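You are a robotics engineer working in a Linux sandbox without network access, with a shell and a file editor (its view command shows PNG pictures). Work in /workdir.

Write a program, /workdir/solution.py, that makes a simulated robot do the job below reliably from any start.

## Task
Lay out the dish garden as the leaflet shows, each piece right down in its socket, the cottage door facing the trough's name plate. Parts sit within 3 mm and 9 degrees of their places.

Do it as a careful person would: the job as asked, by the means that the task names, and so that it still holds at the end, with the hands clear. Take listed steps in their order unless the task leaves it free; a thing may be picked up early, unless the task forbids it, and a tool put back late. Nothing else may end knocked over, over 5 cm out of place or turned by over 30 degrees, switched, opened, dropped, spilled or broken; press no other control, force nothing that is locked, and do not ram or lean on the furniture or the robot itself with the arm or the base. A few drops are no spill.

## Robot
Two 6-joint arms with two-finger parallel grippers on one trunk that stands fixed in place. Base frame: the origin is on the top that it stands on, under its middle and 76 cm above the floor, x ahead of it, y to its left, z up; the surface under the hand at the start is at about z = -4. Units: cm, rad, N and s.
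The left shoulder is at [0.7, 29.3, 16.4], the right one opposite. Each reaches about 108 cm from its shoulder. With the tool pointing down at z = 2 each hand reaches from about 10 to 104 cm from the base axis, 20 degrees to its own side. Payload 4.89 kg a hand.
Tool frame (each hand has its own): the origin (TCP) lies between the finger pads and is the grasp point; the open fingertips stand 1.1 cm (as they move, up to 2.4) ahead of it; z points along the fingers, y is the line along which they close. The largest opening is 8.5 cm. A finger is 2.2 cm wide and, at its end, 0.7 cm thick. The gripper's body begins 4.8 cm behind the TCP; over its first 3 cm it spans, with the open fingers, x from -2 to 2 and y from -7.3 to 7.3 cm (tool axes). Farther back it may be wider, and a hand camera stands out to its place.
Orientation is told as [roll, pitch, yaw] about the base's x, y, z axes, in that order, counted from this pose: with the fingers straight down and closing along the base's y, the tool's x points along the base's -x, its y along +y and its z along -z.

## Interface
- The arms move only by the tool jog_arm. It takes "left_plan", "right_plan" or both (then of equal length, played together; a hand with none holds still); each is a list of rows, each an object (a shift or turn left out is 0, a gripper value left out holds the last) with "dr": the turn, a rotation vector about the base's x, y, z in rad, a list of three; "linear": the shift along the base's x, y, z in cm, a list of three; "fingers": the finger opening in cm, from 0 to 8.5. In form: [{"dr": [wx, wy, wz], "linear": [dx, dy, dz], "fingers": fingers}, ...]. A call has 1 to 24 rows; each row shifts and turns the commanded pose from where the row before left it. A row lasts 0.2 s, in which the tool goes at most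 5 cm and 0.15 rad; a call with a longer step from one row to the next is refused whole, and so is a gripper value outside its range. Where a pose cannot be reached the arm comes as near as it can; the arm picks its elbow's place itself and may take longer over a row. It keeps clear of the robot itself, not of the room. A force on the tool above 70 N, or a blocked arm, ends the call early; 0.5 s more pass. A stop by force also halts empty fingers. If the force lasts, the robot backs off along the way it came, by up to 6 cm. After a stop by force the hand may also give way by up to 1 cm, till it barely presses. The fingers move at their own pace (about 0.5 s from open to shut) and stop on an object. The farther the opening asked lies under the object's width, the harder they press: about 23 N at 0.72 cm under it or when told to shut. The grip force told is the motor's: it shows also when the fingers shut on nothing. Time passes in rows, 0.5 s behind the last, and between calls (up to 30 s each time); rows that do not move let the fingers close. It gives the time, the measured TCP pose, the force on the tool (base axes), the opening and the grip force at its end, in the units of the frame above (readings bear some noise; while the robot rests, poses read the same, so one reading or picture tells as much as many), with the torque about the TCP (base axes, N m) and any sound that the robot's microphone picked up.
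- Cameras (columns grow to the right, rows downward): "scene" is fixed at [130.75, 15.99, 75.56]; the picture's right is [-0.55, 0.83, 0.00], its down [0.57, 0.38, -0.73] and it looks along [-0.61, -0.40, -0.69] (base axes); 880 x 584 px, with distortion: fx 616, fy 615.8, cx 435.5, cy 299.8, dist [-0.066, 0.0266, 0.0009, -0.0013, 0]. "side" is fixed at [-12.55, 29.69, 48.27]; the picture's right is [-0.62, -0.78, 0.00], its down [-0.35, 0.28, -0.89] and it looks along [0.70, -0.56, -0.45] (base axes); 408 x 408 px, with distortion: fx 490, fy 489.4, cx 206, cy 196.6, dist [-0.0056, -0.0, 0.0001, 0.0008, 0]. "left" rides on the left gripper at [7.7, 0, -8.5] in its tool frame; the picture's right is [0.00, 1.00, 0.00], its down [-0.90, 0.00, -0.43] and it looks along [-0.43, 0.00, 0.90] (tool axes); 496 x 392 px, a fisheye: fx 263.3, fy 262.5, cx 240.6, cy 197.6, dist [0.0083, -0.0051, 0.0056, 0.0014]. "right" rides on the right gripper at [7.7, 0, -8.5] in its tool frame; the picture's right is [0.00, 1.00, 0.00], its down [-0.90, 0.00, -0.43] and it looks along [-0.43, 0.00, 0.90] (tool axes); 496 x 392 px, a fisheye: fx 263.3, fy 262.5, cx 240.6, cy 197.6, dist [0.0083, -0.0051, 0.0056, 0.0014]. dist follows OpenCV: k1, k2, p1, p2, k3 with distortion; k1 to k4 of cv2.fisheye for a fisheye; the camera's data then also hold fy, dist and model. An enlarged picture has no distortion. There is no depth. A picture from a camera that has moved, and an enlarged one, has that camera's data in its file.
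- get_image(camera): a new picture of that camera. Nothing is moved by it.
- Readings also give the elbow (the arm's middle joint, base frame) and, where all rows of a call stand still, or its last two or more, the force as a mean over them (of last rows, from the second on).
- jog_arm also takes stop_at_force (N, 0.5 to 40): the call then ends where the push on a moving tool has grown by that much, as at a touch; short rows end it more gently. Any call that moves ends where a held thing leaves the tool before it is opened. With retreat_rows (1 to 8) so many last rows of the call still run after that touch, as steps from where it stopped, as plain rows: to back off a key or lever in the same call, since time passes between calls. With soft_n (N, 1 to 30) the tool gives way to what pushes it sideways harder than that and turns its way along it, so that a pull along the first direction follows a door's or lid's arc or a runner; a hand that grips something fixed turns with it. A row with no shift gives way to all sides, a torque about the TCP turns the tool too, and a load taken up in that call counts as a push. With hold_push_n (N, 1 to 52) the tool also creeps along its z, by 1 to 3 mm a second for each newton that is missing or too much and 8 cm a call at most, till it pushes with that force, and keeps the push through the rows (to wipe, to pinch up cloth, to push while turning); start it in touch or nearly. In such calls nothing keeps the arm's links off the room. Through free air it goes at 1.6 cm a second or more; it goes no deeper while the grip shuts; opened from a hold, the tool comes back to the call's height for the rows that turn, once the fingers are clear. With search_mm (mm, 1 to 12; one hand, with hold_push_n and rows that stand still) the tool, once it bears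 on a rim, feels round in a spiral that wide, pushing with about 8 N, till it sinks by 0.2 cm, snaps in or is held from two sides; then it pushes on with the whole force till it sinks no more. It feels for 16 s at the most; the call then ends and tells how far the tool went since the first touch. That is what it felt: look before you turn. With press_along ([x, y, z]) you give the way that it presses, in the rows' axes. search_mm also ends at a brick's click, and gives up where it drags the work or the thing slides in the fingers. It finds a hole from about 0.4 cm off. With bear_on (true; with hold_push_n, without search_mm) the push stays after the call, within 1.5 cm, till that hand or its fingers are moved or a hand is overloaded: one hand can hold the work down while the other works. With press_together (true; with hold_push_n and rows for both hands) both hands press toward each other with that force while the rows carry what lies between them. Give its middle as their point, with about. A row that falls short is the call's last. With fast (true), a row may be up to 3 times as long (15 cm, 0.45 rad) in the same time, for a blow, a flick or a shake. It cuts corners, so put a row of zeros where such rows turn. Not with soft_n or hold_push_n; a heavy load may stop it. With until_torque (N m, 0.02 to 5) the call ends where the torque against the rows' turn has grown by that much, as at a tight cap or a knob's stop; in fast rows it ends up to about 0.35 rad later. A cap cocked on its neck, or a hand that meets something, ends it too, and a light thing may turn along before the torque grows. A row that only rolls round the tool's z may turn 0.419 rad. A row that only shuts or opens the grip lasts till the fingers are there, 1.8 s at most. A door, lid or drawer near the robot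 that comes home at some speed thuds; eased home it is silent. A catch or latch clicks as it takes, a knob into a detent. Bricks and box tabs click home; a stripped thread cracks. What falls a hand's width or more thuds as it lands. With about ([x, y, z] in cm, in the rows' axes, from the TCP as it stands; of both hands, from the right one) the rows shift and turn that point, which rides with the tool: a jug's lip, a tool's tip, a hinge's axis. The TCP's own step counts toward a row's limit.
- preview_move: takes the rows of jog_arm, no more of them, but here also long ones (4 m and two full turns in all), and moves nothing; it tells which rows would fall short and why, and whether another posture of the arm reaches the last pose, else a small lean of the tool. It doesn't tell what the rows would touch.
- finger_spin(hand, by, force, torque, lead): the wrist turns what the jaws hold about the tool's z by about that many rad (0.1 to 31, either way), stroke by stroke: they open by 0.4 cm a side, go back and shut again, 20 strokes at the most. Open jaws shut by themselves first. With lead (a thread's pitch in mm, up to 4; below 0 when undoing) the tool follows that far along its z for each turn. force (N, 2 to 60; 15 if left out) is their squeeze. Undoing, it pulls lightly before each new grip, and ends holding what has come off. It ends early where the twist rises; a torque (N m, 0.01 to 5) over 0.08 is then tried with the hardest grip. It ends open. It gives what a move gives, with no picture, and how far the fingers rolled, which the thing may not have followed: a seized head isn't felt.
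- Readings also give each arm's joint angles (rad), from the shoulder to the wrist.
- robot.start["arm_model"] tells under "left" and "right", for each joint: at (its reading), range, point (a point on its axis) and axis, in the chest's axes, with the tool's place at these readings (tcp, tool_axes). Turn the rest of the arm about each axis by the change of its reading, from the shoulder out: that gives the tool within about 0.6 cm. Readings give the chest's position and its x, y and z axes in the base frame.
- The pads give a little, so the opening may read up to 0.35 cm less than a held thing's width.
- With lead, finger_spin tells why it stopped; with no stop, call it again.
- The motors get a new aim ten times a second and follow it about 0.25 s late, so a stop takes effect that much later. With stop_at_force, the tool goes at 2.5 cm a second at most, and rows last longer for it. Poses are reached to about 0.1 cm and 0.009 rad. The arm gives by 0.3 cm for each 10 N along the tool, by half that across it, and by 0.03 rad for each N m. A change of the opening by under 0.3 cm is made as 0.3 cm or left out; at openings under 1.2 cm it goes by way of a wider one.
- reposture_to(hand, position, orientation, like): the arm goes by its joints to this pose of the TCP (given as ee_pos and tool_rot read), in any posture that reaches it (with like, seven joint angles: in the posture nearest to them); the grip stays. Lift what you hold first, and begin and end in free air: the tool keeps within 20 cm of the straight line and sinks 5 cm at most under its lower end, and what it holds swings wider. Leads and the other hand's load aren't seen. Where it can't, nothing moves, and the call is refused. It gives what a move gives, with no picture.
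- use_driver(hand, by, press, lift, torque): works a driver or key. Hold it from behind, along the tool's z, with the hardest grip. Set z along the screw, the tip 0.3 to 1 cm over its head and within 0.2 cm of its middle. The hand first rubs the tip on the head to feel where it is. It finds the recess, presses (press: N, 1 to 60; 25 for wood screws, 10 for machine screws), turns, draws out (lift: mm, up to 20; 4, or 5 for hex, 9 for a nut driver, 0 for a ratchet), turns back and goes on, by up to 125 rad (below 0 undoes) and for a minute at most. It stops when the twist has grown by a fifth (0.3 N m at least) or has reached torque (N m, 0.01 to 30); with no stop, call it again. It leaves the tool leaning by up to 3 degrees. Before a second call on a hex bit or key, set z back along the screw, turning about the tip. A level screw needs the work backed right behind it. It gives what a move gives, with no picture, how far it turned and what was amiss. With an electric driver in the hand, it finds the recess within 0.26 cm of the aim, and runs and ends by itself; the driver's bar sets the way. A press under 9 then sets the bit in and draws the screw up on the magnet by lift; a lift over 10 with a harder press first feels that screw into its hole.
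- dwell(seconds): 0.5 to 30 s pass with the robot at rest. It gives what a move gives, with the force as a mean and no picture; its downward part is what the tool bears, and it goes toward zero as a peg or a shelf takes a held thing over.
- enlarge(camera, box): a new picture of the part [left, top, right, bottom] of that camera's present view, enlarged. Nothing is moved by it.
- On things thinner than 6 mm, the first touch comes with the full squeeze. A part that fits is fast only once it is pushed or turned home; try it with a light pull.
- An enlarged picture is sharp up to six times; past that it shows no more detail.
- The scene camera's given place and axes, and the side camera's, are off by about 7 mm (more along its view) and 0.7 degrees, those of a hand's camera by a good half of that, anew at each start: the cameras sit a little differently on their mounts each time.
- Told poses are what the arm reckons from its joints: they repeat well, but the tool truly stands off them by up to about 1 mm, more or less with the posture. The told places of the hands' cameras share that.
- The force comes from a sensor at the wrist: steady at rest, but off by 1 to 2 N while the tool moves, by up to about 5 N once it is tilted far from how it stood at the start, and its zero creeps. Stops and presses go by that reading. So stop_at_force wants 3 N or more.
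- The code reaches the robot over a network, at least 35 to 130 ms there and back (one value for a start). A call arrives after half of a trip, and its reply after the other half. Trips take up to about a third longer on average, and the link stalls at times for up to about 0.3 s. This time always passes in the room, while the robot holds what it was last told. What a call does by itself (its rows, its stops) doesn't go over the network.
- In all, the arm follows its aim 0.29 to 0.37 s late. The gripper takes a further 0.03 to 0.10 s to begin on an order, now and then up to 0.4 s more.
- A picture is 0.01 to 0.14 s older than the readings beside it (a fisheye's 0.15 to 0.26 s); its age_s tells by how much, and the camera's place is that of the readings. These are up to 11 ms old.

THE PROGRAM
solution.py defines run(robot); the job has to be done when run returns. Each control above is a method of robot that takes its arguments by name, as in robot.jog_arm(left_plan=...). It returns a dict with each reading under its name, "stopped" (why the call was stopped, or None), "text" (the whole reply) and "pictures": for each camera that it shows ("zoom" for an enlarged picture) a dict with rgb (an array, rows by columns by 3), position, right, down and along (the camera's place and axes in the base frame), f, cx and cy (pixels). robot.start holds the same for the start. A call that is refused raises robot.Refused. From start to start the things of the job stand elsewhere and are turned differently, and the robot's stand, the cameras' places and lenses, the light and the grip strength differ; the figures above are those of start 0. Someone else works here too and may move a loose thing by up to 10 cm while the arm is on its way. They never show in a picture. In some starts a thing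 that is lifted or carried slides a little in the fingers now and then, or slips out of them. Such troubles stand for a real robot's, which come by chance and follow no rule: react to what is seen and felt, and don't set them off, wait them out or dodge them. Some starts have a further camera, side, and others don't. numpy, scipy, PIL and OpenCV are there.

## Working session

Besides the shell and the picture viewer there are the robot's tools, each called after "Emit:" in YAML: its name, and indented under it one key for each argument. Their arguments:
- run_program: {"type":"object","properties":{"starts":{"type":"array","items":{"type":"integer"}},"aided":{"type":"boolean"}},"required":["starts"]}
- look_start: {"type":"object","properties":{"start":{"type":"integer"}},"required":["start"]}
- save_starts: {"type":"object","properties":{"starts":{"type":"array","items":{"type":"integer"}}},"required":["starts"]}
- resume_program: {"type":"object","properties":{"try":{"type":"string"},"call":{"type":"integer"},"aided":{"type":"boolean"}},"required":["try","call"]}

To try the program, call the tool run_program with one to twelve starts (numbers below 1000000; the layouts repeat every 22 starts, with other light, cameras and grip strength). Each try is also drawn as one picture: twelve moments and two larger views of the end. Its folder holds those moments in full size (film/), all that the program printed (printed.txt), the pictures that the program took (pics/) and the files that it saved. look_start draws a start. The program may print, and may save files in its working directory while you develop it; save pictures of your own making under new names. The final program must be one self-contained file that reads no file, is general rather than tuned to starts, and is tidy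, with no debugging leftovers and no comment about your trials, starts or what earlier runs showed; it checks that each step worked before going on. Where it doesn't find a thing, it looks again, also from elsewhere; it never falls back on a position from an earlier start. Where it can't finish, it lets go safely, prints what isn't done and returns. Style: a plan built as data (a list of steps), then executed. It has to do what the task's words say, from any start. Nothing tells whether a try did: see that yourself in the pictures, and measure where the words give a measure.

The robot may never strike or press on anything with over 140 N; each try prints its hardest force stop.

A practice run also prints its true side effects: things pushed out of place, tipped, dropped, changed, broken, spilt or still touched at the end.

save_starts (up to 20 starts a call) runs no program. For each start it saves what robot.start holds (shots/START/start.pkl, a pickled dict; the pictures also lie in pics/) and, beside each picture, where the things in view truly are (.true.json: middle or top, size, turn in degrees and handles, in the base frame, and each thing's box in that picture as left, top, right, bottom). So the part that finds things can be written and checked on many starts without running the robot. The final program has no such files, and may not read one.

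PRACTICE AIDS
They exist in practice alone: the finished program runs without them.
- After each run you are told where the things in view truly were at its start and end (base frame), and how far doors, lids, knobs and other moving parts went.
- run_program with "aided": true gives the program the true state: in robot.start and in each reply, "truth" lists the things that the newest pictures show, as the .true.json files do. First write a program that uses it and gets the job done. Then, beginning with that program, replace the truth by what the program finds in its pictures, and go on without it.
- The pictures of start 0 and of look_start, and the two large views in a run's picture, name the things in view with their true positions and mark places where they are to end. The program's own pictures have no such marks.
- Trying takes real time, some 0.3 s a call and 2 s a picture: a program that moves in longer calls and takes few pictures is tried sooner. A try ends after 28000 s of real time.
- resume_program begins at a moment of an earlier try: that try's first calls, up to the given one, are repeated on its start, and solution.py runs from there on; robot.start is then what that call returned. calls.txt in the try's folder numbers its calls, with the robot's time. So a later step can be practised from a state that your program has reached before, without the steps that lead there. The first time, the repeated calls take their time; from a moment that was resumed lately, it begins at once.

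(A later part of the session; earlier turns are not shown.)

```bash
cd /workdir; cat src/m_scout.py; cat src/n_job.py
```

```text
# ---------------------------------------------------------------- getting about and looking round

# Sights are (azimuth, elevation) in degrees, from the thing looked at to the camera.
TROUGH_SIGHTS = {"left": [(150, 80), (90, 50), (180, 50), (30, 60)], "right": [(150, 45), (90, 55), (0, 70), (180, 80)]}
SURVEY_SIGHTS = [(120, 55), (200, 55)]
STUDY_SIGHTS = [(0, 70), (50, 35), (-50, 35), (120, 40), (-120, 40), (180, 55)]
SURVEY_SPOTS = [(-46, -19), (-52, -3), (-48, 15), (-30, -9), (-28, 14), (-8, 17), (0, -3), (12, 17), (26, 10), (26, -7),
                (19, -19), (-45, 32), (-20, 32), (5, 32), (25, 32), (-46, -31), (22, -31)]


class Scout:
    """Moves the arms, one at a time, and keeps track of the trough and the pieces."""

    def __init__(self, robot):
        self.rig = Rig(robot)
        self.space = self.rig.space
        self.pieces = [Piece(KINDS[step.piece], step) for step in LEAFLET]
        self.side, self.held = "left", None

    def others(self, but=None):
        return [piece for piece in self.pieces if piece.frame is not None and piece not in (but, self.held)]

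    def mind_pieces(self):
        self.space.tall = tall_solids(self.others())

    def go(self, posture, opening=None, effort=400):
        """Takes the working arm round all obstacles to a posture."""
        self.mind_pieces()
        path = self.space.route(self.side, posture, effort)
        if not path:
            raise Setback(f"the {self.side} arm found no way")
        self.rig.follow(self.side, path, opening)

    def rest(self):
        self.go(RESTS[self.side])

    def use(self, side):
        """Makes this the working arm; the other one goes to rest."""
        if side != self.side:
            self.rest()
            self.side = side

    def unfold(self):
        """Brings the right elbow forward under the wall bracket."""
        lift = self.space.postures["right"][1]
        for first in np.argsort(np.abs(ELBOW_GATE[:, 1] - lift)) if lift < -0.08 else ():
            if path := self.space.route("right", ELBOW_GATE[first], effort=30):
                return self.rig.follow("right", path + list(ELBOW_GATE[first + 1:]))

    def look(self, name, spot, radius):
        """A list with a camera's view of a spot; empty where the spot is out of its sight."""
        view = self.rig.look(name, around(spot, radius))
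        return [view] if view else []

    def look_from(self, spot, radius, sight, distance, sides=None):
        """A list with a hand camera's view of a spot from about that sight; empty where no arm gets there."""
        self.mind_pieces()
        for side in sides or (self.side, mate_of(self.side)):
            for posture in islice(viewing_postures(self.space, side, spot, direction(*sight), distance), 3):
                with suppress(Setback):
                    self.use(side)
                    self.go(posture, effort=100)
                    return self.look(side, spot, radius)
        return []

    def look_round(self, spot, radius, count, skip=0):
        """Close views of a spot from several sides, turned away from the leaflet."""
        x, y, _ = spot - carry(self.space.room, FURNITURE["leaflet stand"].frame[:3, 3])
        sights = [(np.arctan2(y, x) / DEG + azimuth, elevation) for azimuth, elevation in STUDY_SIGHTS[skip:]]
        return list(islice((view for sight in sights for view in self.look_from(spot, radius, sight, 22)), count))

    def look_across(self, spot, radius, axis, views):
        """A view across an axis through a spot, which tells one end from the other, unless these views have one."""
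        def slant(way):
            return abs(unit(way) @ axis)

        if min(slant(view.eye[:3, 3] - spot) for view in views) < 0.3:
            return []
        sights = sorted(((azimuth, 25) for azimuth in range(0, 360, 45)), key=lambda sight: slant(direction(*sight)))
        return next(filter(None, (self.look_from(spot, radius, sight, 22) for sight in sights[:4])), [])

    def look_over_table(self):
        """Enlarged scene views that together cover the table."""
        tiles = [[[x + a, y, z] for a in (-18, 18) for y in (-26, 22) for z in (-4, 3)] for x in (-45, -17, 14)]
        return [view for tile in tiles if (view := self.rig.look("scene", carry(self.space.room, tile)))]

    def unhidden(self, views, piece):
        """The views, minding that the other pieces may hide this one."""
        return [view.behind(in_the_way(self.others(piece))) for view in views]

    def sight_trough(self):
        """The trough's rough pose, by the first camera that shows it well; the left arm may have to make way."""
        for enough in (0.65, 0.5):
            for name in sorted(self.rig.cameras, key=lambda name: name != "scene"):
                score, trough = find_trough(replace(self.rig.look(name), blockers=[]))
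                note("sight trough", name, float(score), trough[:3, 3])  #DBG
                if score > enough:
                    return trough
            self.rest()
        raise Setback("the trough is nowhere in sight")

    def find_the_trough(self):
        """Finds the trough, by it the furniture, and by its rings how the cameras sit."""
        self.space.room[:] = self.space.trough[:] = trough = self.sight_trough()
        self.space.fixtures, views = FURNITURE, []
        for side in ("left", "right"):
            self.use(side)
            if side == "right":
                self.unfold()
            for sight in TROUGH_SIGHTS[side]:
                views += self.look_from(trough[:3, 3], 16, sight, 32, [side])
            self.rest()
            if side == "left":
                views += self.look("scene", trough[:3, 3], 18)
            self.space.room[:] = self.space.trough[:] = trough = calibrate(trough, views)
            note("trough", trough[:3, 3], yaw_of(trough), len(views), [c.mount[:3, 3] for c in self.rig.cameras.values()])  #DBG

    def watch_trough(self):
        """Sees whether the trough has slid, with all that it and its board bear; gives the views of it."""
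        before = self.space.trough.copy()
        views = self.look("scene", before[:3, 3], 17)
        for view in views:
            now = track_trough(before, view.behind(in_the_way(self.pieces)))
            if now is not None and np.dot(apart(before, now), (1, TROUGH_X[1])) > 0.15:
                note("SLID", (now - before)[:3, 3], yaw_of(now) - yaw_of(before))  #DBG
                for piece in self.others():
                    if ground_under(before, piece.middle) > TABLE_Z:
                        piece.frame = now @ inv(before) @ piece.frame
                self.space.trough[:] = now
        return views

    def lookouts(self, last_seen):
        """Yields new views of the table, each time with older ones that may help; first round the spot last seen."""
        spots = list(carry(self.space.room, [[*spot, TABLE_Z + 2] for spot in SURVEY_SPOTS]))
        if last_seen is not None:
            spots.sort(key=lambda spot: np.linalg.norm(spot - last_seen))
            yield self.look_from(last_seen, 14, (120, 70), 32), self.look("scene", last_seen, 14)
        for sight in SURVEY_SIGHTS:
            self.rest()
            self.watch_trough()
            wide = self.look_over_table()
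            yield wide, []
            for spot in spots:
                yield self.look_from(spot, 14, sight, 32), wide

    def find(self, wanted):
        """Looks round till the places of these pieces are known, or there is nowhere left to look."""
        for new, older in self.lookouts(wanted[0].last_seen):
            discover(self.pieces, new, older, self.space)
            while unsure := [piece for piece in self.others() if piece.quality < SURE and not piece.studied]:
                self.study(unsure[0])
                if unsure[0].frame is None:
                    discover(self.pieces, new, older, self.space)
            if all(piece.frame is not None for piece in wanted):
                return

    def find_the_pieces(self):
        self.find(self.pieces)

    def study(self, piece):
        """Looks at a piece from several sides, to tell how it lies; forgets its place if it isn't there."""
        spot, radius = piece.middle, piece.kind.shape.radius + 3.5
        views = self.look_round(spot, radius, 2) + self.look("scene", spot, radius)
        search = views and Search(piece.kind, self.unhidden(views, piece), spot, 2.6, self.space)
        finding = best_of([search.standing(), search.tumbled(), search.around(piece.frame)] if search else [])
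        if finding.quality > POSSIBLE and not finding.standing:
            spot = carry(finding.frame, piece.kind.shape.middle)
            if profile := self.look_across(spot, radius, finding.frame[:3, 2], views):
                views += profile
                search = Search(piece.kind, self.unhidden(views, piece), spot, 1.6, self.space)
                finding = best_of([search.standing(), search.tumbled(6), search.around(finding.frame)])
        note("study", piece, finding, views=self.unhidden(views, piece))  #DBG
        if finding.quality > LIKELY:
            piece.found(finding, studied=True)
        else:
            piece.rejected.append((spot, finding))
            piece.lost(spot)
            discover(self.pieces, views, [], self.space)

    def locate(self, piece):
        """Makes sure that a piece's pose is known well enough to choose a hold; tells whether it is."""
        for _ in range(5):
            if piece.frame is None:
                self.find([piece])
            if piece.frame is None:
                likeliest = best_of(finding for _, finding in piece.rejected)
                if likeliest.quality < POSSIBLE:
                    return False
                piece.rejected.clear()
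                piece.found(likeliest, studied=True)
            if piece.standing or piece.studied:
                return True
            self.study(piece)
        return False

    def confirm(self, piece):
        """Measures a piece anew from the hand that is about to take it; tells whether it is still as it seemed.

        A poor view doesn't count against a piece that was doubted once and then studied again at the same spot.
        """
        shape = piece.kind.shape
        views = [view for name in (self.side, "scene") for view in self.look(name, piece.middle, shape.radius + 2)]
        views = self.unhidden(views, piece)
        if not views:
            return piece.studied
        if piece.studied:
            prior = (standing_on(piece.frame[2, 3], piece.frame) if piece.standing
                     else near(piece.frame, 0.2, 0.04, about=shape.middle))
            fit = refine(shape, piece.frame, views, prior, (0.35, 0.2, 0.12))
            finding = Finding(quality(shape, fit, views), fit.frame, piece.standing)
            good = finding.quality > max(0.7 * piece.quality, POSSIBLE)
        else:
            finding = Search(piece.kind, views, piece.middle, 1.4, self.space).upright_or_leaning()
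            good = finding.standing and finding.quality > 0.68
        note("confirm", piece, finding, good, views=views)  #DBG
        doubted, piece.doubted = piece.doubted, piece.middle if piece.studied and not good else None
        if good:
            piece.frame = finding.frame
        elif not piece.studied or doubted is None or np.linalg.norm(doubted - piece.middle) > 0.5:
            piece.standing = piece.studied = False
            return False
        return True
# ---------------------------------------------------------------- taking and seating pieces

ATTEMPTS, DESCENTS = 10, 3
HOVER, FAR = 0.9, 90.0
# How far a pose usually strays, and how far it may: along and then round the axes of the tool, or of the base.
IN_HAND = (0.15, 0.05, 0.15, 0.015, 0.06, 0.03), (0.35, 0.08, 0.35, 0.04, 0.2, 0.05)
BY_LEAVES = (0.15, 0.08, 0.15, 0.04, 0.06, 0.04), (0.35, 0.15, 0.35, 0.13, 0.2, 0.13)
IN_SOCKET = (0.08, 0.08, 0.08, 0.02, 0.02, 0.04), (0.4, 0.4, 0.5, 0.15, 0.15, 0.1)
SEATED_SHIFT, SEATED_TURN = 0.25, 6.5 * DEG


class Gardener(Scout):
    """Takes the pieces and seats them. While a piece is held, `grip` is its pose in the tool's frame."""

    def __init__(self, robot):
        super().__init__(robot)
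        self.grip, self.squeeze, self.inspected = None, 0.0, False

    @property
    def tool(self):
        return self.rig.tool(self.side)

    def support_of(self, piece):
        return next((other for other in self.pieces if other.kind.name == piece.step.on), None)

    def place_of(self, piece):
        support = self.support_of(piece)
        return (self.place_of(support) if support else self.space.trough) @ pose(piece.step.foot)

    def base_of(self, piece):
        """The shape and pose of what a piece goes on."""
        support = self.support_of(piece)
        return (support.kind.shape, support.frame) if support else (RINGS, self.space.trough)

    def planner(self, piece):
        self.mind_pieces()
        return Planner(self.space, piece.kind, self.others(piece), piece.shunned)

    def approach(self, piece, goal):
        """Chooses a move and brings the hand over the piece; gives None if the piece isn't as it seemed."""
        planner, seen = self.planner(piece), NO_MOVE
        for looks_left in (2, 1, 0):
            move = planner.best(piece.frame, goal)
            if not move.side:
                if piece.studied and goal is not None:
                    self.make_room(piece)
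                raise Setback("no hand can take it where it lies")
            note("move", piece, move)  #DBG
            self.use(move.side)
            self.space.riding[move.side] = coarse_hand_balls(move.pinch.span)
            self.go(move.postures[0], move.pinch.span)
            if not looks_left or seen.side == move.side and joint_distance(seen.postures[0], move.postures[0]) < 20:
                return move
            if not self.confirm(piece):
                return None
            seen = move

    def make_room(self, piece):
        """Moves the loose piece aside that lies nearest to this one or to its place."""
        spots = np.array([piece.middle, self.place_of(piece)[:3, 3]])
        loose = [other for other in self.others(piece) if not other.seated]
        gaps = {other: np.linalg.norm(spots - other.middle, axis=1).min() for other in loose}
        if gaps and gaps[nearest := min(gaps, key=gaps.get)] < 14 and self.locate(nearest):
            self.handle(nearest, None)

    def is_holding(self):
        return self.held is not None and self.rig.opening(self.side) > self.squeeze + 0.2

    def pick(self, piece, move):
        """Takes the piece and lifts it."""
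        rig, side = self.rig, self.side
        if rig.feel(side, move.take, 0.5, 8):
            rig.glide(side, move.take, 0.3)
        elif apart(self.tool, move.take)[0] < 0.4:
            rig.glide(side, shifted(self.tool, 0.15 * Z), 0.3)
        else:
            raise Setback("the hand met something on its way down")
        self.squeeze = 0.0 if move.purpose == "fetch" else max(move.pinch.width - 1.0, 0.0)
        rig.grip(side, self.squeeze)
        note("gripped", rig.opening(side), move.pinch.width, rig.reading[side + "_force"])  #DBG
        self.held, self.grip = piece, inv(self.tool) @ piece.frame
        if not self.is_holding():
            piece.rejected.append((piece.middle, UNSEEN))
            raise Setback("the fingers closed on nothing")
        piece.rejected.clear()
        self.space.loaded, self.space.riding[side] = side, loaded_hand_balls(piece.kind, move.pinch, self.grip)
        rig.glide(side, shifted(self.tool, 1.8 * Z), 0.5)
        rig.glide(side, tool_at(side, move.postures[0])[0])

    def sight(self, piece, goal, base):
        """Measures how the piece sits in the hand; gives the goal as the hand's camera sees it, by its base."""
        shape = piece.kind.shape
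        piece.frame = self.tool @ self.grip
        spot = carry(piece.frame, Z)
        own, scene = (self.unhidden(self.look(name, spot, shape.radius + 3.0), piece) for name in (self.side, "scene"))
        if base and own:
            offset = displacement(own[0], *base, [(shape, piece.frame)])
            goal = shifted(goal, offset)
            scene = [registered(view, base[0], shifted(base[1], offset), [(shape, piece.frame)]) for view in scene]
        views = [replace(view, slack=0.02) for view in own] + scene
        spreads = BY_LEAVES if piece.kind.leafy else IN_HAND
        frame, agreed = fit_about(shape, piece.frame, views, self.tool[:3, :3], *spreads)
        note("sight", piece, Finding(agreed, frame, False), "moved", frame[:3, 3] - piece.frame[:3, 3], apart(frame, piece.frame)[1] / DEG, views=views, extra=base and own and (base[0], shifted(base[1], offset), replace(own[0], blockers=[b for b in own[0].blockers if b[0] is not base[0]] + [(shape, frame)])))  #DBG
        if agreed < (0.5 if piece.kind.leafy else FAINT):
            raise Setback("it doesn't sit in the hand as it should")
        piece.frame, self.grip = frame, inv(self.tool) @ frame
        return goal if piece.kind.repeats else pose(goal[:3, 3], swing(frame[:3, 2], Z) @ frame[:3, :3])

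    def bring_over(self, piece, goal, height, base=None):
        """Holds the piece at a height over a goal, by sight; gives the tool's pose that would put it there."""
        rig, side, aim = self.rig, self.side, goal @ inv(self.grip)
        for _ in range(3):
            if not rig.feel(side, shifted(aim, height * Z), 0.5, 6):
                rig.glide(side, shifted(self.tool, HOVER * Z), 0.5)
            before, seen = aim, self.sight(piece, goal, base)
            aim = seen @ inv(self.grip)
            if not self.planner(piece).has_room(side, aim, rig.opening(side)):
                raise Setback("the hand has no room to set it down")
            if np.all(np.less(apart(before, aim), (0.6, 7 * DEG))):
                break
        return aim

    def insert(self, piece, goal):
        """Lowers the piece into its socket, and feels for the socket where it meets the rim."""
        rig, side, depth = self.rig, self.side, piece.step.depth

        def press(force):
            rig.feel(side, shifted(aim, -0.6 * Z), 0.12, force)
            note("touch", (self.tool - aim)[:3, 3], rig.reading[side + "_force"], bool(rig.reading["stopped"]))  #DBG
            return self.tool[2, 3] - aim[2, 3]

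        for _ in range(DESCENTS):
            aim = self.bring_over(piece, goal, depth + HOVER, self.base_of(piece))
            if rig.feel(side, shifted(aim, (depth + 0.4) * Z), 0.3, 6):
                rig.glide(side, shifted(aim, (depth + 0.3) * Z), 0.3)
            short = press(4)
            if short > max(0.3, depth - 0.6):
                rig.jog(side, [STILL] * 3, hold_push_n=10, search_mm=3.5, press_along=[0, 0, -1])
                note("search", (self.tool - aim)[:3, 3], rig.reading[side + "_force"], rig.reading["text"].split("search")[-1][:90].replace("\n", " "))  #DBG
                short = self.tool[2, 3] - aim[2, 3]
            if short > 0.15:
                short = press(8)
            if short < 0.3:
                return
            rig.glide(side, shifted(self.tool, (depth + HOVER - short) * Z), 0.4)
        raise Setback("it doesn't go into its socket")

    def set_down(self, aim):
        """Lowers the tool toward a pose, and on till what it holds bears on the table."""
        if self.rig.feel(self.side, shifted(aim, 0.7 * Z), 0.5, 5):
            self.rig.feel(self.side, shifted(aim, -2.0 * Z), 0.12, 4)

    def rise(self):
        self.mind_pieces()
        self.rig.glide(self.side, raised(self.space, self.tool, self.space.riding[self.side]), 1.5)

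    def let_go(self, opening):
        if self.held:
            self.held.frame = self.tool @ self.grip
        self.held = self.space.loaded = None
        self.rig.grip(self.side, opening)
        self.space.riding[self.side] = coarse_hand_balls(self.rig.opening(self.side))
        self.rise()

    def sits_right(self, piece, frame):
        place, middle = self.place_of(piece), piece.kind.shape.middle
        turn = min(apart(frame, like)[1] for like in place @ piece.kind.same) if piece.kind.repeats else tilt_of(frame)
        return np.linalg.norm(carry(frame, middle) - carry(place, middle)) < SEATED_SHIFT and turn < SEATED_TURN

    def check(self, piece, from_above=True):
        """Looks whether a piece sits right down in its place; where that is in doubt, from further sides too."""
        shape, views = piece.kind.shape, self.watch_trough()
        place = self.place_of(piece)
        spot, radius = carry(place, shape.middle), 8.0
        for skip in (0, 1)[1 - from_above:]:
            views += self.look_round(spot, radius, 2, skip) if skip else self.look(self.side, spot, radius)
            shown = [registered(view, RINGS, self.space.trough, [(shape, place)])
                     for view in self.unhidden(views, piece)]
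            frame, agreed = fit_about(shape, place, shown, np.eye(3), *IN_SOCKET)
            if piece.kind.repeats == 1 and facing(shape, frame, shown) < 0:
                frame = frame @ HALF_TURN
            note("check", piece, Finding(agreed, frame, False), "off", carry(frame, shape.middle) - spot, views=shown)  #DBG
            if agreed > CLEAR and self.sits_right(piece, frame):
                break
        rival = Search(piece.kind, shown, spot, 1.6, self.space).tumbled() if agreed < CLEAR else UNSEEN
        if rival.quality > agreed + 0.03:
            agreed, frame, _ = rival
            note("rival", piece, rival)  #DBG
        if agreed < POSSIBLE or not self.sits_right(piece, frame):
            piece.found(Finding(SURE, frame, False), studied=agreed > LIKELY)
        else:
            piece.frame, piece.studied, piece.seated = place, True, True

    def recover(self, piece):
        """Frees the hand after a setback; what it still holds is set down on the open table."""
        rig, side = self.rig, self.side
        with suppress(Setback):
            if self.is_holding():
                self.rise()
                self.go(self.planner(piece).parking(side, self.tool))
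        with suppress(Setback):
            if self.is_holding():
                corners = carry(self.tool @ self.grip, piece.kind.body.corners)
                self.set_down(shifted(self.tool, (ground_under(self.space.trough, corners) - corners[:, 2]).max() * Z))
        slipped = self.held and not self.is_holding()
        with suppress(Setback):
            self.let_go(max(rig.opening(side), self.squeeze + 1.0) + 1.0)
        piece.standing = piece.studied = False
        if slipped and np.linalg.norm((piece.frame - self.place_of(piece))[:2, 3]) < 1.0:
            self.check(piece)
        elif slipped:
            piece.lost(np.r_[piece.middle[:2], ground_under(self.space.trough, piece.middle) + 1.5])

    def handle(self, piece, goal):
        """Takes a piece to a goal or a step nearer to it; with no goal, to the open table."""
        move, self.inspected = None, False
        try:
            move = self.approach(piece, goal)
            if move:
                self.carry_out(piece, move)
        except TROUBLES as trouble:
            note("SETBACK", piece, trouble, "" if isinstance(trouble, Setback) else _tb.format_exc())  #DBG
            print(f"{piece.kind.name}: {trouble}")
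            piece.shunned += [move] if move else []
            self.recover(piece)

    def carry_out(self, piece, move):
        goal = move.put @ inv(move.take) @ piece.frame
        self.pick(piece, move)
        self.go(move.postures[2])
        if move.purpose == "seat":
            piece.frame, trough = self.tool @ self.grip, self.space.trough.copy()
            self.watch_trough()
            if apart(trough, self.space.trough)[0] > 2.0:
                raise Setback("the trough has been moved")
            self.insert(piece, self.space.trough @ inv(trough) @ goal)
            self.let_go(max(move.pinch.span, self.rig.opening(self.side) + 0.8))
            self.check(piece)
        else:
            upright = move.purpose == "stage" and tilt_of(goal) < 0.1
            self.set_down(self.bring_over(piece, goal, HOVER + 0.3) if upright else goal @ inv(self.grip))
            self.let_go(max(move.pinch.span, self.rig.opening(self.side) + 0.8))
            piece.found(Finding(SURE, piece.frame, upright or piece.standing))

    def bring_near(self, piece):
        """Fetches a far piece early, if the arm would have no room for it once the pieces before it stand."""
        shoulders = [carry(MIRROR[side], SHOULDER) for side in SIDES]
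        if piece.frame is None or np.linalg.norm(piece.middle - shoulders, axis=1).min() < FAR:
            return
        built = [replace(other, frame=self.place_of(other)) for other in self.pieces[:self.pieces.index(piece)]]
        later = copy(self.space)
        later.tall = tall_solids(built)
        move = Planner(later, piece.kind, built, []).toward(piece.frame, self.place_of(piece))
        if later.tall and (move.purpose in (None, "fetch") or later.link_room(move.side, move.postures[:2]).min() < 0):
            spot = piece.middle
            for _ in range(3):
                if self.locate(piece) and np.linalg.norm(piece.middle - spot) < 10:
                    self.handle(piece, None)

    def seat(self, piece):
        """Works on a piece till it is seen to sit in its place."""
        support = self.support_of(piece)
        for _ in range(ATTEMPTS):
            if piece.seated or support and not support.seated or not self.locate(piece):
                return
            self.handle(piece, self.place_of(piece))

    def inspect(self):
        """Looks the whole garden over, and checks closely each piece that doesn't seem to sit as it was left."""
        if self.inspected:
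            return
        self.rest()
        views = self.watch_trough()
        for sight in ((100, 50), (180, 55)):
            views += self.look_from(self.space.trough[:3, 3] + 2 * Z, 16, sight, 32)
        views = [registered(view, RINGS, self.space.trough, in_the_way(self.pieces)) for view in views]
        for piece in [piece for piece in self.pieces if piece.seated]:
            shape, shown = piece.kind.shape, self.unhidden(views, piece)
            fit = refine(shape, piece.frame, shown, near(piece.frame, 0.15, 0.05, about=shape.middle), (0.3, 0.15))
            note("inspect", piece, Finding(quality(shape, fit, shown), fit.frame, False), "off", carry(fit.frame, shape.middle) - piece.middle)  #DBG
            covered = any(other.seated and self.support_of(other) is piece for other in self.pieces)
            if not covered and (quality(shape, fit, shown) < 0.6 or not self.sits_right(piece, fit.frame)):
                self.check(piece, from_above=False)
        self.inspected = True


# ---------------------------------------------------------------- the job

def make_plan(pieces):
    """The steps of the job, each a method of the gardener with its arguments."""
    seating = [(Gardener.seat, piece) for piece in pieces]
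    return [(Gardener.find_the_pieces,), *[(Gardener.bring_near, piece) for piece in pieces], *seating,
            *[(Gardener.inspect,), *seating] * 2, (Gardener.rest,)]


def run(robot):
    gardener = Gardener(robot)
    try:
        gardener.find_the_trough()
    except TROUBLES as trouble:
        note("START SETBACK", trouble, _tb.format_exc())  #DBG
        print(f"Not done: nothing is laid out, because {trouble}")
        return
    for action, *arguments in make_plan(gardener.pieces):
        try:
            action(gardener, *arguments)
        except TROUBLES as trouble:
            note("STEP SETBACK", action.__name__, trouble, "" if isinstance(trouble, Setback) else _tb.format_exc())  #DBG
            print(f"{action.__name__.replace('_', ' ')}: {trouble}")
    left = [piece.kind.name for piece in gardener.pieces if not piece.seated]
    print("Not done: " + ", ".join(left) if left else "Every piece was seen to sit in its place.")
```

```bash
cd /workdir; cat src/i_finding.py; cat src/l_plan.py; cat dev/show.sh; ls runs/032_start344 | tail -40; head -c 9000 runs/032_start344/out.txt
```

```text
# ---------------------------------------------------------------- finding pieces

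Finding = namedtuple("Finding", "quality frame standing")
UNSEEN = Finding(0.0, None, False)
SURE, CLEAR, LIKELY, POSSIBLE, FAINT = 0.75, 0.65, 0.55, 0.35, 0.25
HALF_TURN = pose(rotation=spin(np.pi * Z))


def tilt_of(frame):
    return angle_between(frame[..., :3, 2], Z)


def standing_on(level, frame):
    """A prior: the piece stands upright at this level, near this pose."""
    def prior(other):
        return np.r_[other[:2, 2] / 0.004, (other[2, 3] - level) / 0.04, other[:2, 3] - frame[:2, 3]]
    return prior


def best_of(findings):
    return max([UNSEEN, *findings], key=lambda finding: finding.quality)


def facing(shape, frame, views):
    """How much better the colours suit this pose than the one half a turn on, over the cm2 where they differ."""
    total = 0.0
    for view in views:
        patch = Patch(view, carry(frame, shape.middle), shape.radius + 0.5, 0.1)
        (depths, ours), (_, theirs) = (patch.paints(shape, turned[:3, :3]) for turned in (frame, frame @ HALF_TURN))
        cells = (ours != theirs) & (np.minimum(ours, theirs) > LEAVES) & (patch.open_range > depths - 0.2)
        if cells.any():
            (a, peak_a), (b, peak_b) = (paint_density(patch.colours[cells], paints[cells]) for paints in (ours, theirs))
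            total += np.log((a / peak_a + 0.01) / (b / peak_b + 0.01)).sum() * patch.cell ** 2
    return total


class Search:
    """Looks in some views for a piece of a kind whose middle is within `span` of a spot."""

    def __init__(self, kind, views, spot, span, space):
        self.kind, self.shape, self.space, self.solids = kind, kind.shape, space, impassable(space)
        self.views = views = [replace(view, wary=True) for view in views]
        steps = np.arange(-span, span + 1e-6, 0.2)
        places = spot + np.stack(np.meshgrid(steps, steps, np.arange(-2.1, 2.2, 0.3)), axis=-1).reshape(-1, 3)
        over_table = within(carry(inv(space.room), places), TABLE_X, TABLE_Y, -0.5)
        self.places = places[over_table & (distance_to(self.solids, places, 1.0) > 0.2)]
        self.heights = self.places[:, 2] - ground_under(space.trough, self.places)
        self.patches = [Patch(view, spot, self.shape.radius + 2.0 + span, 0.2) for view in views]
        self.worths = [min(np.sqrt(view.sharpness(spot) / 40), 1) for view in views]
        size = len(self.patches[0].shown) - len(self.patches[0].grid(self.shape.radius + 0.5)) + 1
        self.lookups = [np.clip(np.round(patch.cells(self.places)).astype(int) + size // 2, 0, size - 1) @ [1, size]
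                        for patch in self.patches]

    def placed(self, rotation, count=None):
        """The score and pose of the best place for this rotation, by the paints in the first `count` views."""
        if not len(self.places):
            return -1.0, None
        agreed = counted = 0.0
        for patch, worth, lookup in zip(self.patches[:count], self.worths, self.lookups):
            score, share = patch.scores(self.shape, rotation)
            agreed += (worth * score * share).ravel()[lookup]
            counted += (worth * share).ravel()[lookup]
        gap = np.abs(self.heights + ((self.kind.body.corners - self.shape.middle) @ rotation[2]).min())
        scores = agreed / np.maximum(counted, 0.3) - 0.08 * np.minimum(gap, 1.5)
        best = scores.argmax()
        return scores[best], pose(self.places[best] - rotation @ self.shape.middle, rotation)

    def rough(self, rotations, count):
        if len(rotations) > 100:
            rotations = sorted(rotations, key=lambda rotation: -self.placed(rotation, 1)[0])[:60]
        found = sorted((self.placed(rotation) for rotation in rotations), key=lambda entry: -entry[0])
        return [frame for score, frame in found[:count] if score > FAINT]

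    def settle(self, frame, standing):
        """What comes of fitting the piece's edges, starting at this pose."""
        levels = ground_under(self.space.trough, frame[:3, 3] + 0.6 * np.array([X, Y, -X, -Y]))
        level = levels[np.abs(levels - frame[2, 3]).argmin()]
        prior = standing_on(level, frame) if standing else near(frame, 0.4, 0.3, about=self.shape.middle)
        fit = refine(self.shape, frame, self.views, prior, (0.5, 0.3, 0.15))
        if self.kind.repeats == 1 and facing(self.shape, fit.frame, self.views) < 0:
            fit = fit._replace(frame=fit.frame @ HALF_TURN)
        sunk = -distance_to(self.solids, carry(fit.frame, self.kind.body.corners), 1.0).min()
        doubt = 0.3 * max(sunk - 0.4, 0)
        if not standing:
            reach = around(carry(fit.frame, self.shape.middle), self.shape.radius)
            by_a_step = np.ptp(ground_under(self.space.trough, reach)) > 0
            off_rest = 0 if by_a_step else angle_between(self.kind.rests, fit.frame[2, :3]).min()
            doubt += 0.04 + 0.015 * tilt_of(fit.frame) + np.interp(off_rest / DEG, (6, 14), (0, 0.07))
        return Finding(quality(self.shape, fit, self.views) - doubt, fit.frame, standing)

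    def standing(self):
        return best_of(self.settle(frame, True) for frame in self.rough(self.kind.upright(), 2))

    def around(self, frame):
        """The best finding that starts from about this pose's rotation, or from one that looks alike."""
        turned = [self.placed((frame @ turn)[:3, :3])[1] for turn in [np.eye(4)] + self.kind.look_alikes()]
        return best_of(self.settle(start, False) for start in turned if start is not None)

    def upright_or_leaning(self):
        standing = self.standing()
        return best_of([standing, self.settle(standing.frame, False)]) if standing.quality > 0 else standing

    def tumbled(self, starts=18):
        frames = self.rough(np.concatenate([self.kind.upright(), self.kind.tumbled()]), starts)
        best = best_of(self.settle(frame, False) for frame in frames)
        return best_of([best, self.around(best.frame)]) if best.quality > POSSIBLE else best


def marked_spots(view, marks, space):
    """For each of these paints, the places on the table where the view shows a patch of it, with its strength."""
    cell = 0.3
    points = carry(space.room, level_grid((TABLE_X[0] - 2, TABLE_X[1]), TABLE_Y, 0, cell))
    points[..., 2] = ground_under(space.trough, points) + 2.0
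    shown = replace(view, wary=True).shows(points) & (distance_to(space.furniture(), points, 2.0) > 0.5)
    if not shown.any():
        return {}
    colours = view.colours(view.sample(view.project(points)[0], 0.2 * np.median(view.sharpness(points[shown]))))
    spots = {}
    for mark in marks:
        like = np.float32(likeness(colours, mark) * shown)
        blobs = cv2.GaussianBlur(like, (0, 0), 0.7 / cell) - cv2.GaussianBlur(like, (0, 0), 2.5 / cell)
        peaks = (blobs > 0.12) & (blobs >= cv2.dilate(blobs, np.ones((15, 15), np.uint8)))
        spots[mark] = list(zip(blobs[peaks], points[peaks] - 0.4 * Z))
    return spots


def views_of(views, spot, count=2):
    """The views that show a spot best, each from another place."""
    probes = spot + 1.5 * np.vstack([np.eye(3), -np.eye(3)[:2], np.zeros(3)])
    ranked = sorted(((view.shows(probes).mean() ** 2 * np.sqrt(view.sharpness(spot)), index)
                     for index, view in enumerate(views)), reverse=True)
    chosen = []
    for worth, index in ranked:
        sight = views[index].eye[:3, 3] - spot
        if worth > 0.4 and all(angle_between(sight, other.eye[:3, 3] - spot) > 0.1 for other in chosen):
            chosen.append(views[index])
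    return chosen[:count]


@dataclass(eq=False)
class Piece:
    """A piece of the kit: its step in the plan, its pose where that is known, and how well it is known."""
    kind: Kind
    step: tuple = None
    frame: np.ndarray = None
    standing: bool = False
    quality: float = 0.0
    studied: bool = False
    seated: bool = False
    last_seen: np.ndarray = None
    doubted: np.ndarray = None
    rejected: list = field(default_factory=list)
    shunned: list = field(default_factory=list)

    @property
    def middle(self):
        return carry(self.frame, self.kind.shape.middle)

    def found(self, finding, studied=False):
        (self.quality, self.frame, self.standing), self.studied, self.seated = finding, studied, False

    def lost(self, near_spot):
        self.found(UNSEEN)
        self.last_seen = near_spot


def in_the_way(pieces, but=None):
    return [(piece.kind.shape, piece.frame) for piece in pieces if piece.frame is not None and piece is not but]


def is_taken(pieces, point):
    return any(shape.distance(carry(inv(frame), point)) < 0.5 for shape, frame in in_the_way(pieces))


def discover(pieces, new_views, other_views, space):
    """Looks through the new views for the pieces whose places aren't known, the surest first.

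    A faint likeness is worth following up only for a piece that has not led astray more than once.
    """
    marks = {piece.kind.mark for piece in pieces if piece.frame is None}
    spots = {mark: [] for mark in marks}
    for view in new_views:
        for mark, found in marked_spots(view.behind(in_the_way(pieces)), marks, space).items():
            spots[mark] += found
    for thorough, enough in ((False, SURE), (True, LIKELY)):
        views = [view.behind(in_the_way(pieces)) for view in new_views + other_views]
        offers = []
        for kind in dict.fromkeys(piece.kind for piece in pieces if piece.frame is None):
            for spot in [spot for spot in distinct(spots[kind.mark]) if not is_taken(pieces, spot)][:8]:
                if chosen := views_of(views, spot):
                    search = Search(kind, chosen, spot, 2.6, space)
                    offers.append((best_of([search.standing(), search.tumbled(6) if thorough else UNSEEN]), kind))
        for finding, kind in sorted(offers, key=lambda offer: -offer[0].quality):
            piece = next((piece for piece in pieces if piece.kind is kind and piece.frame is None), None)
            if piece and finding.quality > (FAINT if thorough and len(piece.rejected) < 2 else enough):
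                middle = carry(finding.frame, kind.shape.middle)
                doubted = sum(np.linalg.norm(middle - spot) < 2 for spot, _ in piece.rejected)
                if doubted <= (finding.quality > SURE) and not is_taken(pieces, middle):
                    piece.found(finding)
                    note("found", piece, finding)  #DBG


def distinct(spots):
    """The spots by falling strength, without those that lie by a stronger one."""
    kept = []
    for _, spot in sorted(spots, key=lambda entry: -entry[0]):
        if all(np.linalg.norm(spot - other) > 2.2 for other in kept):
            kept.append(spot)
    return kept
# ---------------------------------------------------------------- the leaflet

# The leaflet's steps, in its order. A step seats a piece on the trough or on another piece: where its foot comes
# to be, in the frame of what it goes on, and how deep it goes in. No piece is turned against the trough, whose y
# points to the name plate, as the cottage's y does to its door.
Step = namedtuple("Step", "piece on foot depth")
LEAFLET = [
    Step("echeveria", "trough", (-10.8, -5.6, -0.6), 1.2),
    Step("nerve plant", "trough", (-6.0, -5.5, -0.6), 1.2),
    Step("fern", "trough", (2.0, -5.5, -0.6), 1.2),
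    Step("cottage", "trough", (8.7, -4.5, -0.2), 0.8),
    Step("cottage roof", "cottage", (0, 0, 3.5), 0.7),
    Step("chimney", "cottage roof", (-1.2, 0, 1.7), 1.6),
    Step("beehive", "trough", (-10.6, 0, -0.6), 1.2),
    Step("bridge", "trough", (-2.8, 1.2, -0.6), 1.2),
    Step("well", "trough", (4.7, 1.7, -0.2), 0.8),
    Step("yellow toadstool", "trough", (-5.6, 6.2, -0.6), 1.2),
    Step("red toadstool", "trough", (11.0, 1.4, -0.6), 1.2),
    Step("fence", "trough", (3.8, 6.6, -0.6), 1.2),
    Step("fence", "trough", (10.0, 6.6, -0.6), 1.2),
    Step("lantern post", "trough", (-10.1, 5.8, -0.6), 1.2),
    Step("firebox", "lantern post", (0, 0, 3.6), 0.7),
    Step("lantern roof", "firebox", (0, 0, 1.8), 0.6),
]
#!/bin/bash
grep -E '^ *[0-9]+ t|^   !|Trace|Error|File' $1/out.txt | sed -e 's/stopped in row \([0-9]*\) (\(left\|right\) hand): the force on the tool changed.*/F\1/' -e 's/| TRUE err/|/' -e 's/  */ /g' -e 's/; the commanded pose.*//' | cut -c1-${2:-200}
n078_study.jpg
n078_study.pkl
n080_confirm.jpg
n080_confirm.pkl
n081_study.jpg
n081_study.pkl
n083_confirm.jpg
n083_confirm.pkl
n086_sight.jpg
n086_sight.pkl
n088_check.jpg
n088_check.pkl
n090_confirm.jpg
n090_confirm.pkl
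n093_sight.jpg
n093_sight.pkl
n095_check.jpg
n095_check.pkl
n097_confirm.jpg
n097_confirm.pkl
n100_sight.jpg
n100_sight.pkl
n102_check.jpg
n102_check.pkl
n103_study.jpg
n103_study.pkl
n105_confirm.jpg
n105_confirm.pkl
n108_study.jpg
n108_study.pkl
n110_study.jpg
n110_study.pkl
n112_study.jpg
n112_study.pkl
n114_study.jpg
n114_study.pkl
out.txt
pics
printed.txt
solution.py
  1 t0 c1 sight trough scene 0.39 [ 78.8 -20.1   0. ] 
  2 t0 c2 sight trough right 0.77 [ 80.3 -19.5   0. ] 
  3 t19 c12 trough [ 79.74 -19.27   0.  ] 0.00 5 [array([0.4 , 0.35, 0.58]), array([0., 0., 0.]), array([ 0.01, -0.52,  0.27]), array([0., 0., 0.])] 
  4 t60 c25 trough [ 79.78 -19.3    0.  ] -0.00 9 [array([0.24, 0.36, 0.56]), array([ 0.23, -0.12,  0.42]), array([-0.02, -0.53,  0.29]), array([0., 0., 0.])] 
  5 t71 c30 found red toadstool q 0.73 foot [-15.41  13.89  -2.5 ] tilt 52.3 yaw 11  | TRUE err [-1.77 -0.5  -0.52] tilt 0 yaw 139.0 foot -2.8 REG [('track', 0.77)]
  6 t71 c30 found yellow toadstool q 0.71 foot [-58.23  -7.75  -3.93] tilt 66.2 yaw -9  | TRUE err [-3.74 -1.35 -1.18] tilt 0 yaw -147.0 foot -4.0
  7 t71 c30 found bridge q 0.60 foot [-31.31  -3.83  -2.8 ] tilt 0.0 yaw 43 S | TRUE err [0.07 0.06 0.  ] tilt 0 yaw -137.0 foot -2.8
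  8 t71 c30 found beehive q 0.55 foot [ 8.19 23.8  -4.  ] tilt 0.0 yaw 29 S | TRUE err [0.77 0.6  0.85] tilt 106 yaw -54.0 foot -4.8
  9 t71 c30 found nerve plant q 0.45 foot [-52.77 -13.6   -1.37] tilt 135.7 yaw 27  | TRUE err [-80.49 -13.89  -2.82] tilt 0 yaw 82.0 foot -2.8
 10 t71 c30 found fern q 0.44 foot [ 16.39 -21.41  -4.  ] tilt 0.0 yaw 3 S | TRUE err [-0.13 -0.12  0.05] tilt 0 yaw -152.0 foot -4.0
 11 t71 c30 found cottage roof q 0.39 foot [-35.09  13.56   1.21] tilt 136.6 yaw -171  | TRUE err [-13.23  19.91   1.11] tilt 0 yaw 43.0 foot -2.8
 12 t71 c30 found echeveria q 0.39 foot [-49.48 -21.14  -1.59] tilt 118.8 yaw 37  | TRUE err [-2.58 -3.77 -1.44] tilt 0 yaw -15.0 foot -4.0
 13 t71 c30 found well q 0.31 foot [-14.33  -6.51   1.78] tilt 51.8 yaw 56  | TRUE err [ 18.98 -19.35   3.52] tilt 0 yaw 43.0 foot -2.8
 14 t118 c36 study echeveria q 0.06 foot [-50.32 -21.68  -1.5 ] tilt 121.2 yaw 36  | TRUE err [-3.38 -4.28 -1.45] tilt 0 yaw -15.0 foot -4.0
 15 t118 c36 found echeveria q 0.92 foot [-48.98 -18.29  -4.  ] tilt 0.0 yaw -0 S | TRUE err [-0.1  0.2 -0. ] tilt 0 yaw -15.0 foot -4.0
 16 t118 c36 found cottage q 0.58 foot [-55.51 -28.7   -0.15] tilt 106.4 yaw -34  | TRUE err [-16.28 -10.43   1.46] tilt 90 yaw 12.0 foot -4.0
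 17 t118 c36 found firebox q 0.48 foot [-57.82 -35.42  -2.52] tilt 91.2 yaw -156  | TRUE err [-83.17 -26.42  -0.95] tilt 0 yaw 142.0 foot -2.8
 18 t118 c36 found chimney q 0.39 foot [-58.25 -32.36  -4.  ] tilt 0.0 yaw -3 S | TRUE err [-22.07 -46.17  -1.2 ] tilt 0 yaw 93.0 foot -2.8
 19 t118 c36 found lantern roof q 0.34 foot [-58.62 -28.93  -4.  ] tilt 0.0 yaw 37 S | TRUE err [-33.84 -42.74  -1.2 ] tilt 0 yaw 144.0 foot -2.8
 20 t118 c36 found fence q 0.32 foot [-45.39 -35.68  -2.6 ] tilt 70.4 yaw 125  | TRUE err [ -4.39 -29.73  -1.13] tilt 0 yaw -180.0 foot -2.8
 21 t151 c41 study nerve plant q 0.21 foot [-50.68 -14.96   0.25] tilt 133.2 yaw 24  | TRUE err [-78.62 -15.02  -1.13] tilt 0 yaw 82.0 foot -2.8
 22 t151 c41 found nerve plant q 0.56 foot [-52.23   0.91  -1.42] tilt 127.5 yaw 26  | TRUE err [-80.39   0.97  -2.61] tilt 0 yaw 82.0 foot -2.8
 23 t169 c47 study nerve plant q 0.14 foot [-51.74   3.23  -1.7 ] tilt 116.4 yaw 32  | TRUE err [-80.22   3.56  -2.49] tilt 0 yaw 82.0 foot -2.8
 24 t169 c47 found lantern post q 0.60 foot [-47.29   0.2   -2.8 ] tilt 0.0 yaw -3 S | TRUE err [-0.02 -0.   -0.05] tilt 0 yaw 178.0 foot -2.8
 25 t214 c57 study fern q 0.63 foot [ 16.41 -21.43  -4.01] tilt 0.0 yaw 17 S | TRUE err [-0.11 -0.13  0.04] tilt 0 yaw -152.0 foot -4.0
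 26 t242 c64 study cottage q 0.22 foot [-56.48 -33.28   2.7 ] tilt 132.5 yaw 2  | TRUE err [-17.95 -13.29   3.48] tilt 90 yaw 12.0 foot -4.0
 27 t281 c70 study cottage roof q 0.10 foot [-31.91  13.04  -1.1 ] tilt 40.3 yaw -172  | TRUE err [-12.18  19.89   1.26] tilt 0 yaw 43.0 foot -2.8
 28 t281 c70 found fence q 0.36 foot [-34.79  14.66  -2.81] tilt 0.0 yaw 15 S | TRUE err [ 4.49 12.76 -0.01] tilt 0 yaw -180.0 foot -2.8
 29 t281 c70 found cottage roof q 0.26 foot [-59.22 -27.06  -0.8 ] tilt 70.9 yaw 31  | TRUE err [-37.14 -21.23   0.84] tilt 0 yaw 43.0 foot -2.8
 30 t324 c76 study cottage roof q 0.01 foot [-59.13 -25.59  -0.85] tilt 71.4 yaw 30  | TRUE err [-37.08 -19.79   0.78] tilt 0 yaw 43.0 foot -2.8
 31 t362 c80 study chimney q 0.22 foot [-58.36 -29.67  -3.85] tilt 49.6 yaw -8  | TRUE err [-21.49 -44.56  -1.65] tilt 0 yaw 93.0 foot -2.8
 32 t407 c86 study beehive q 0.75 foot [ 7.4  21.18 -2.25] tilt 106.4 yaw -97  | TRUE err [-0.02 -0.06 -0.02] tilt 106 yaw -54.0 foot -4.8
 33 t427 c93 study bridge q 0.82 foot [-31.33  -3.96  -2.78] tilt 0.1 yaw 43 S | TRUE err [ 0.05 -0.06  0.02] tilt 0 yaw -137.0 foot -2.8
 34 t444 c99 study well q 0.11 foot [-15.13  -7.4    1.28] tilt 48.6 yaw 45  | TRUE err [ 18.12 -20.34   3.13] tilt 0 yaw 43.0 foot -2.8
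 35 t444 c99 found well q 0.29 foot [-17.34   2.75   2.64] tilt 132.7 yaw 178  | TRUE err [ 16.04 -10.52   0.94] tilt 0 yaw 43.0 foot -2.8
 36 t476 c104 study well q 0.13 foot [-16.6    5.54   1.46] tilt 127.5 yaw 176  | TRUE err [17.01 -7.93 -0.05] tilt 0 yaw 43.0 foot -2.8
 37 t476 c104 found chimney q 0.32 foot [-14.16  -7.96  -2.05] tilt 23.3 yaw 88  | TRUE err [ 22.17 -21.11   0.61] tilt 0 yaw 93.0 foot -2.8
 38 t513 c109 study chimney q 0.29 foot [-13.95  -3.09  -1.65] tilt 67.1 yaw -90  | TRUE err [ 21.92 -18.43   0.11] tilt 0 yaw 93.0 foot -2.8
 39 t513 c109 found cottage roof q 0.97 foot [-20.8   -6.8   -2.79] tilt 0.0 yaw -137 S | TRUE err [-0.02 -0.1  -0.04] tilt 0 yaw 43.0 foot -2.8
 40 t555 c115 study yellow toadstool q 0.58 foot [-54.36  -7.19  -3.1 ] tilt 40.7 yaw 35  | TRUE err [-0.6  -0.31  0.39] tilt 0 yaw -147.0 foot -4.0
 41 t566 c120 study red toadstool q 0.78 foot [-11.96  14.38  -2.78] tilt 0.0 yaw 4 S | TRUE err [ 0.02 -0.02  0.02] tilt 0 yaw 139.0 foot -2.8
 42 t590 c127 study fence q 0.00 
 43 t626 c132 study fence q 0.26 foot [-33.41  14.78  -2.88] tilt 4.7 yaw 17  | TRUE err [ 5.71 12.9  -0.09] tilt 0 yaw -180.0 foot -2.8
 44 t626 c132 found chimney q 0.89 foot [-36.21  13.78  -2.8 ] tilt 0.0 yaw 3 S | TRUE err [-0.03 -0.02 -0.  ] tilt 0 yaw 93.0 foot -2.8
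 45 t626 c132 found well q 0.81 foot [-31.61  13.98  -2.79] tilt 0.1 yaw 43 S | TRUE err [-0.03 -0.03 -0.04] tilt 0 yaw 43.0 foot -2.8
 46 t669 c137 study lantern post q 0.73 foot [-47.28   0.12  -2.79] tilt 0.0 yaw 3 S | TRUE err [-0.   -0.08 -0.04] tilt 0 yaw 178.0 foot -2.8
 47 t680 c140 study firebox q 0.19 foot [-57.93 -32.79  -2.58] tilt 92.2 yaw -128  | TRUE err [-83.32 -23.79  -1.03] tilt 0 yaw 142.0 foot -2.8
 48 t680 c140 found cottage q 0.28 foot [-57.15 -30.99   1.09] tilt 131.1 yaw 113  | TRUE err [-17.91 -12.23   1.91] tilt 90 yaw 12.0 foot -4.0
 49 t680 c141 study cottage q 0.00 
 50 t743 c144 study lantern roof q 0.20 foot [-58.03 -28.61  -1.77] tilt 175.5 yaw 30  | TRUE err [-33.25 -42.33  -1.17] tilt 0 yaw 144.0 foot -2.8
 51 t780 c146 found fence q 0.55 foot [-39.26  -5.26  -2.8 ] tilt 0.0 yaw -0 S | TRUE err [ 0.02 -0.06  0.  ] tilt 0 yaw -180.0 foot -2.8
 52 t780 c146 found fence q 0.38 foot [-34.63 -22.55  -3.99] tilt 87.8 yaw -81  | TRUE err [  2.67 -17.68  -3.11] tilt 0 yaw -180.0 foot -2.8
 53 t780 c146 found lantern roof q 0.31 foot [-40.45 -20.    -4.  ] tilt 0.0 yaw -1 S | TRUE err [-15.67 -33.8   -1.2 ] tilt 0 yaw 144.0 foot -2.8
 54 t818 c151 study fence q 0.69 foot [-39.26  -5.26  -2.79] tilt 0.1 yaw -0 S | TRUE err [ 0.02 -0.06  0.01] tilt 0 yaw -180.0 foot -2.8
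 55 t836 c157 study fence q 0.30 foot [-40.61 -21.15  -3.41] tilt 91.8 yaw -79  | TRUE err [  0.63 -15.57  -2.67] tilt 0 yaw -180.0 foot -2.8
 56 t836 c157 found firebox q 0.30 foot [-39.61 -36.47  -3.08] tilt 7.4 yaw 103  | TRUE err [-65.01 -28.54  -0.29] tilt 0 yaw 142.0 foot -2.8
 57 t875 c163 study firebox q 0.25 foot [-36.94 -34.97  -1.11] tilt 6.9 yaw 106  | TRUE err [-62.36 -27.29   1.68] tilt 0 yaw 142.0 foot -2.8
 58 t926 c170 study lantern roof q 0.31 foot [-41.27 -18.3   -2.18] tilt 90.5 yaw 21  | TRUE err [-16.24 -33.17  -0.49] tilt 0 yaw 144.0 foot -2.8
 59 t926 c170 found cottage q 0.83 foot [-40.57 -18.1   -2.15] tilt 89.7 yaw -168  | TRUE err [-0.04 -0.06  0.06] tilt 90 yaw 12.0 foot -4.0
 60 t1048 c185 found nerve plant q 0.61 foot [27.67 -2.61 -4.  ] tilt 0.0 yaw 20 S | TRUE err [ 1.35 -1.91 -1.25] tilt 0 yaw 82.0 foot -2.8
 61 t1072 c192 study nerve plant q 0.66 foot [26.32 -0.94 -2.82] tilt 0.0 yaw -1 S | TRUE err [-0.01 -0.24 -0.07] tilt 0 yaw 82.0 foot -2.8
 62 t1254 c230 found firebox q 0.63 foot [-14.07  -8.76  -0.47] tilt 78.6 yaw 97  | TRUE err [-39.52   0.21   1.37] tilt 0 yaw 142.0 foot -2.8 REG [('track', 0.78)]
 63 t1254 c230 found fence q 0.59 foot [-13.99  -0.44   1.75] tilt 135.1 yaw 60  | TRUE err [24.74  3.46  1.14] tilt 0 yaw -180.0 foot -2.8
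 64 t1266 c235 study fence q 0.17 foot [-17.08  -4.33  -0.99] tilt 45.1 yaw 54  | TRUE err [22.52  2.25  1.22] tilt 0 yaw -180.0 foot -2.8
 65 t1288 c240 study firebox q 0.25 foot [-13.88  -8.02  -0.98] tilt 72.7 yaw 92  | TRUE err [-39.49   0.88   0.98] tilt 0 yaw 142.0 foot -2.8
 66 t1288 c240 found firebox q 0.56 foot [-16.14  -1.16   1.22] tilt 106.4 yaw -149  | TRUE err [-40.35   6.94   2.48] tilt 0
```

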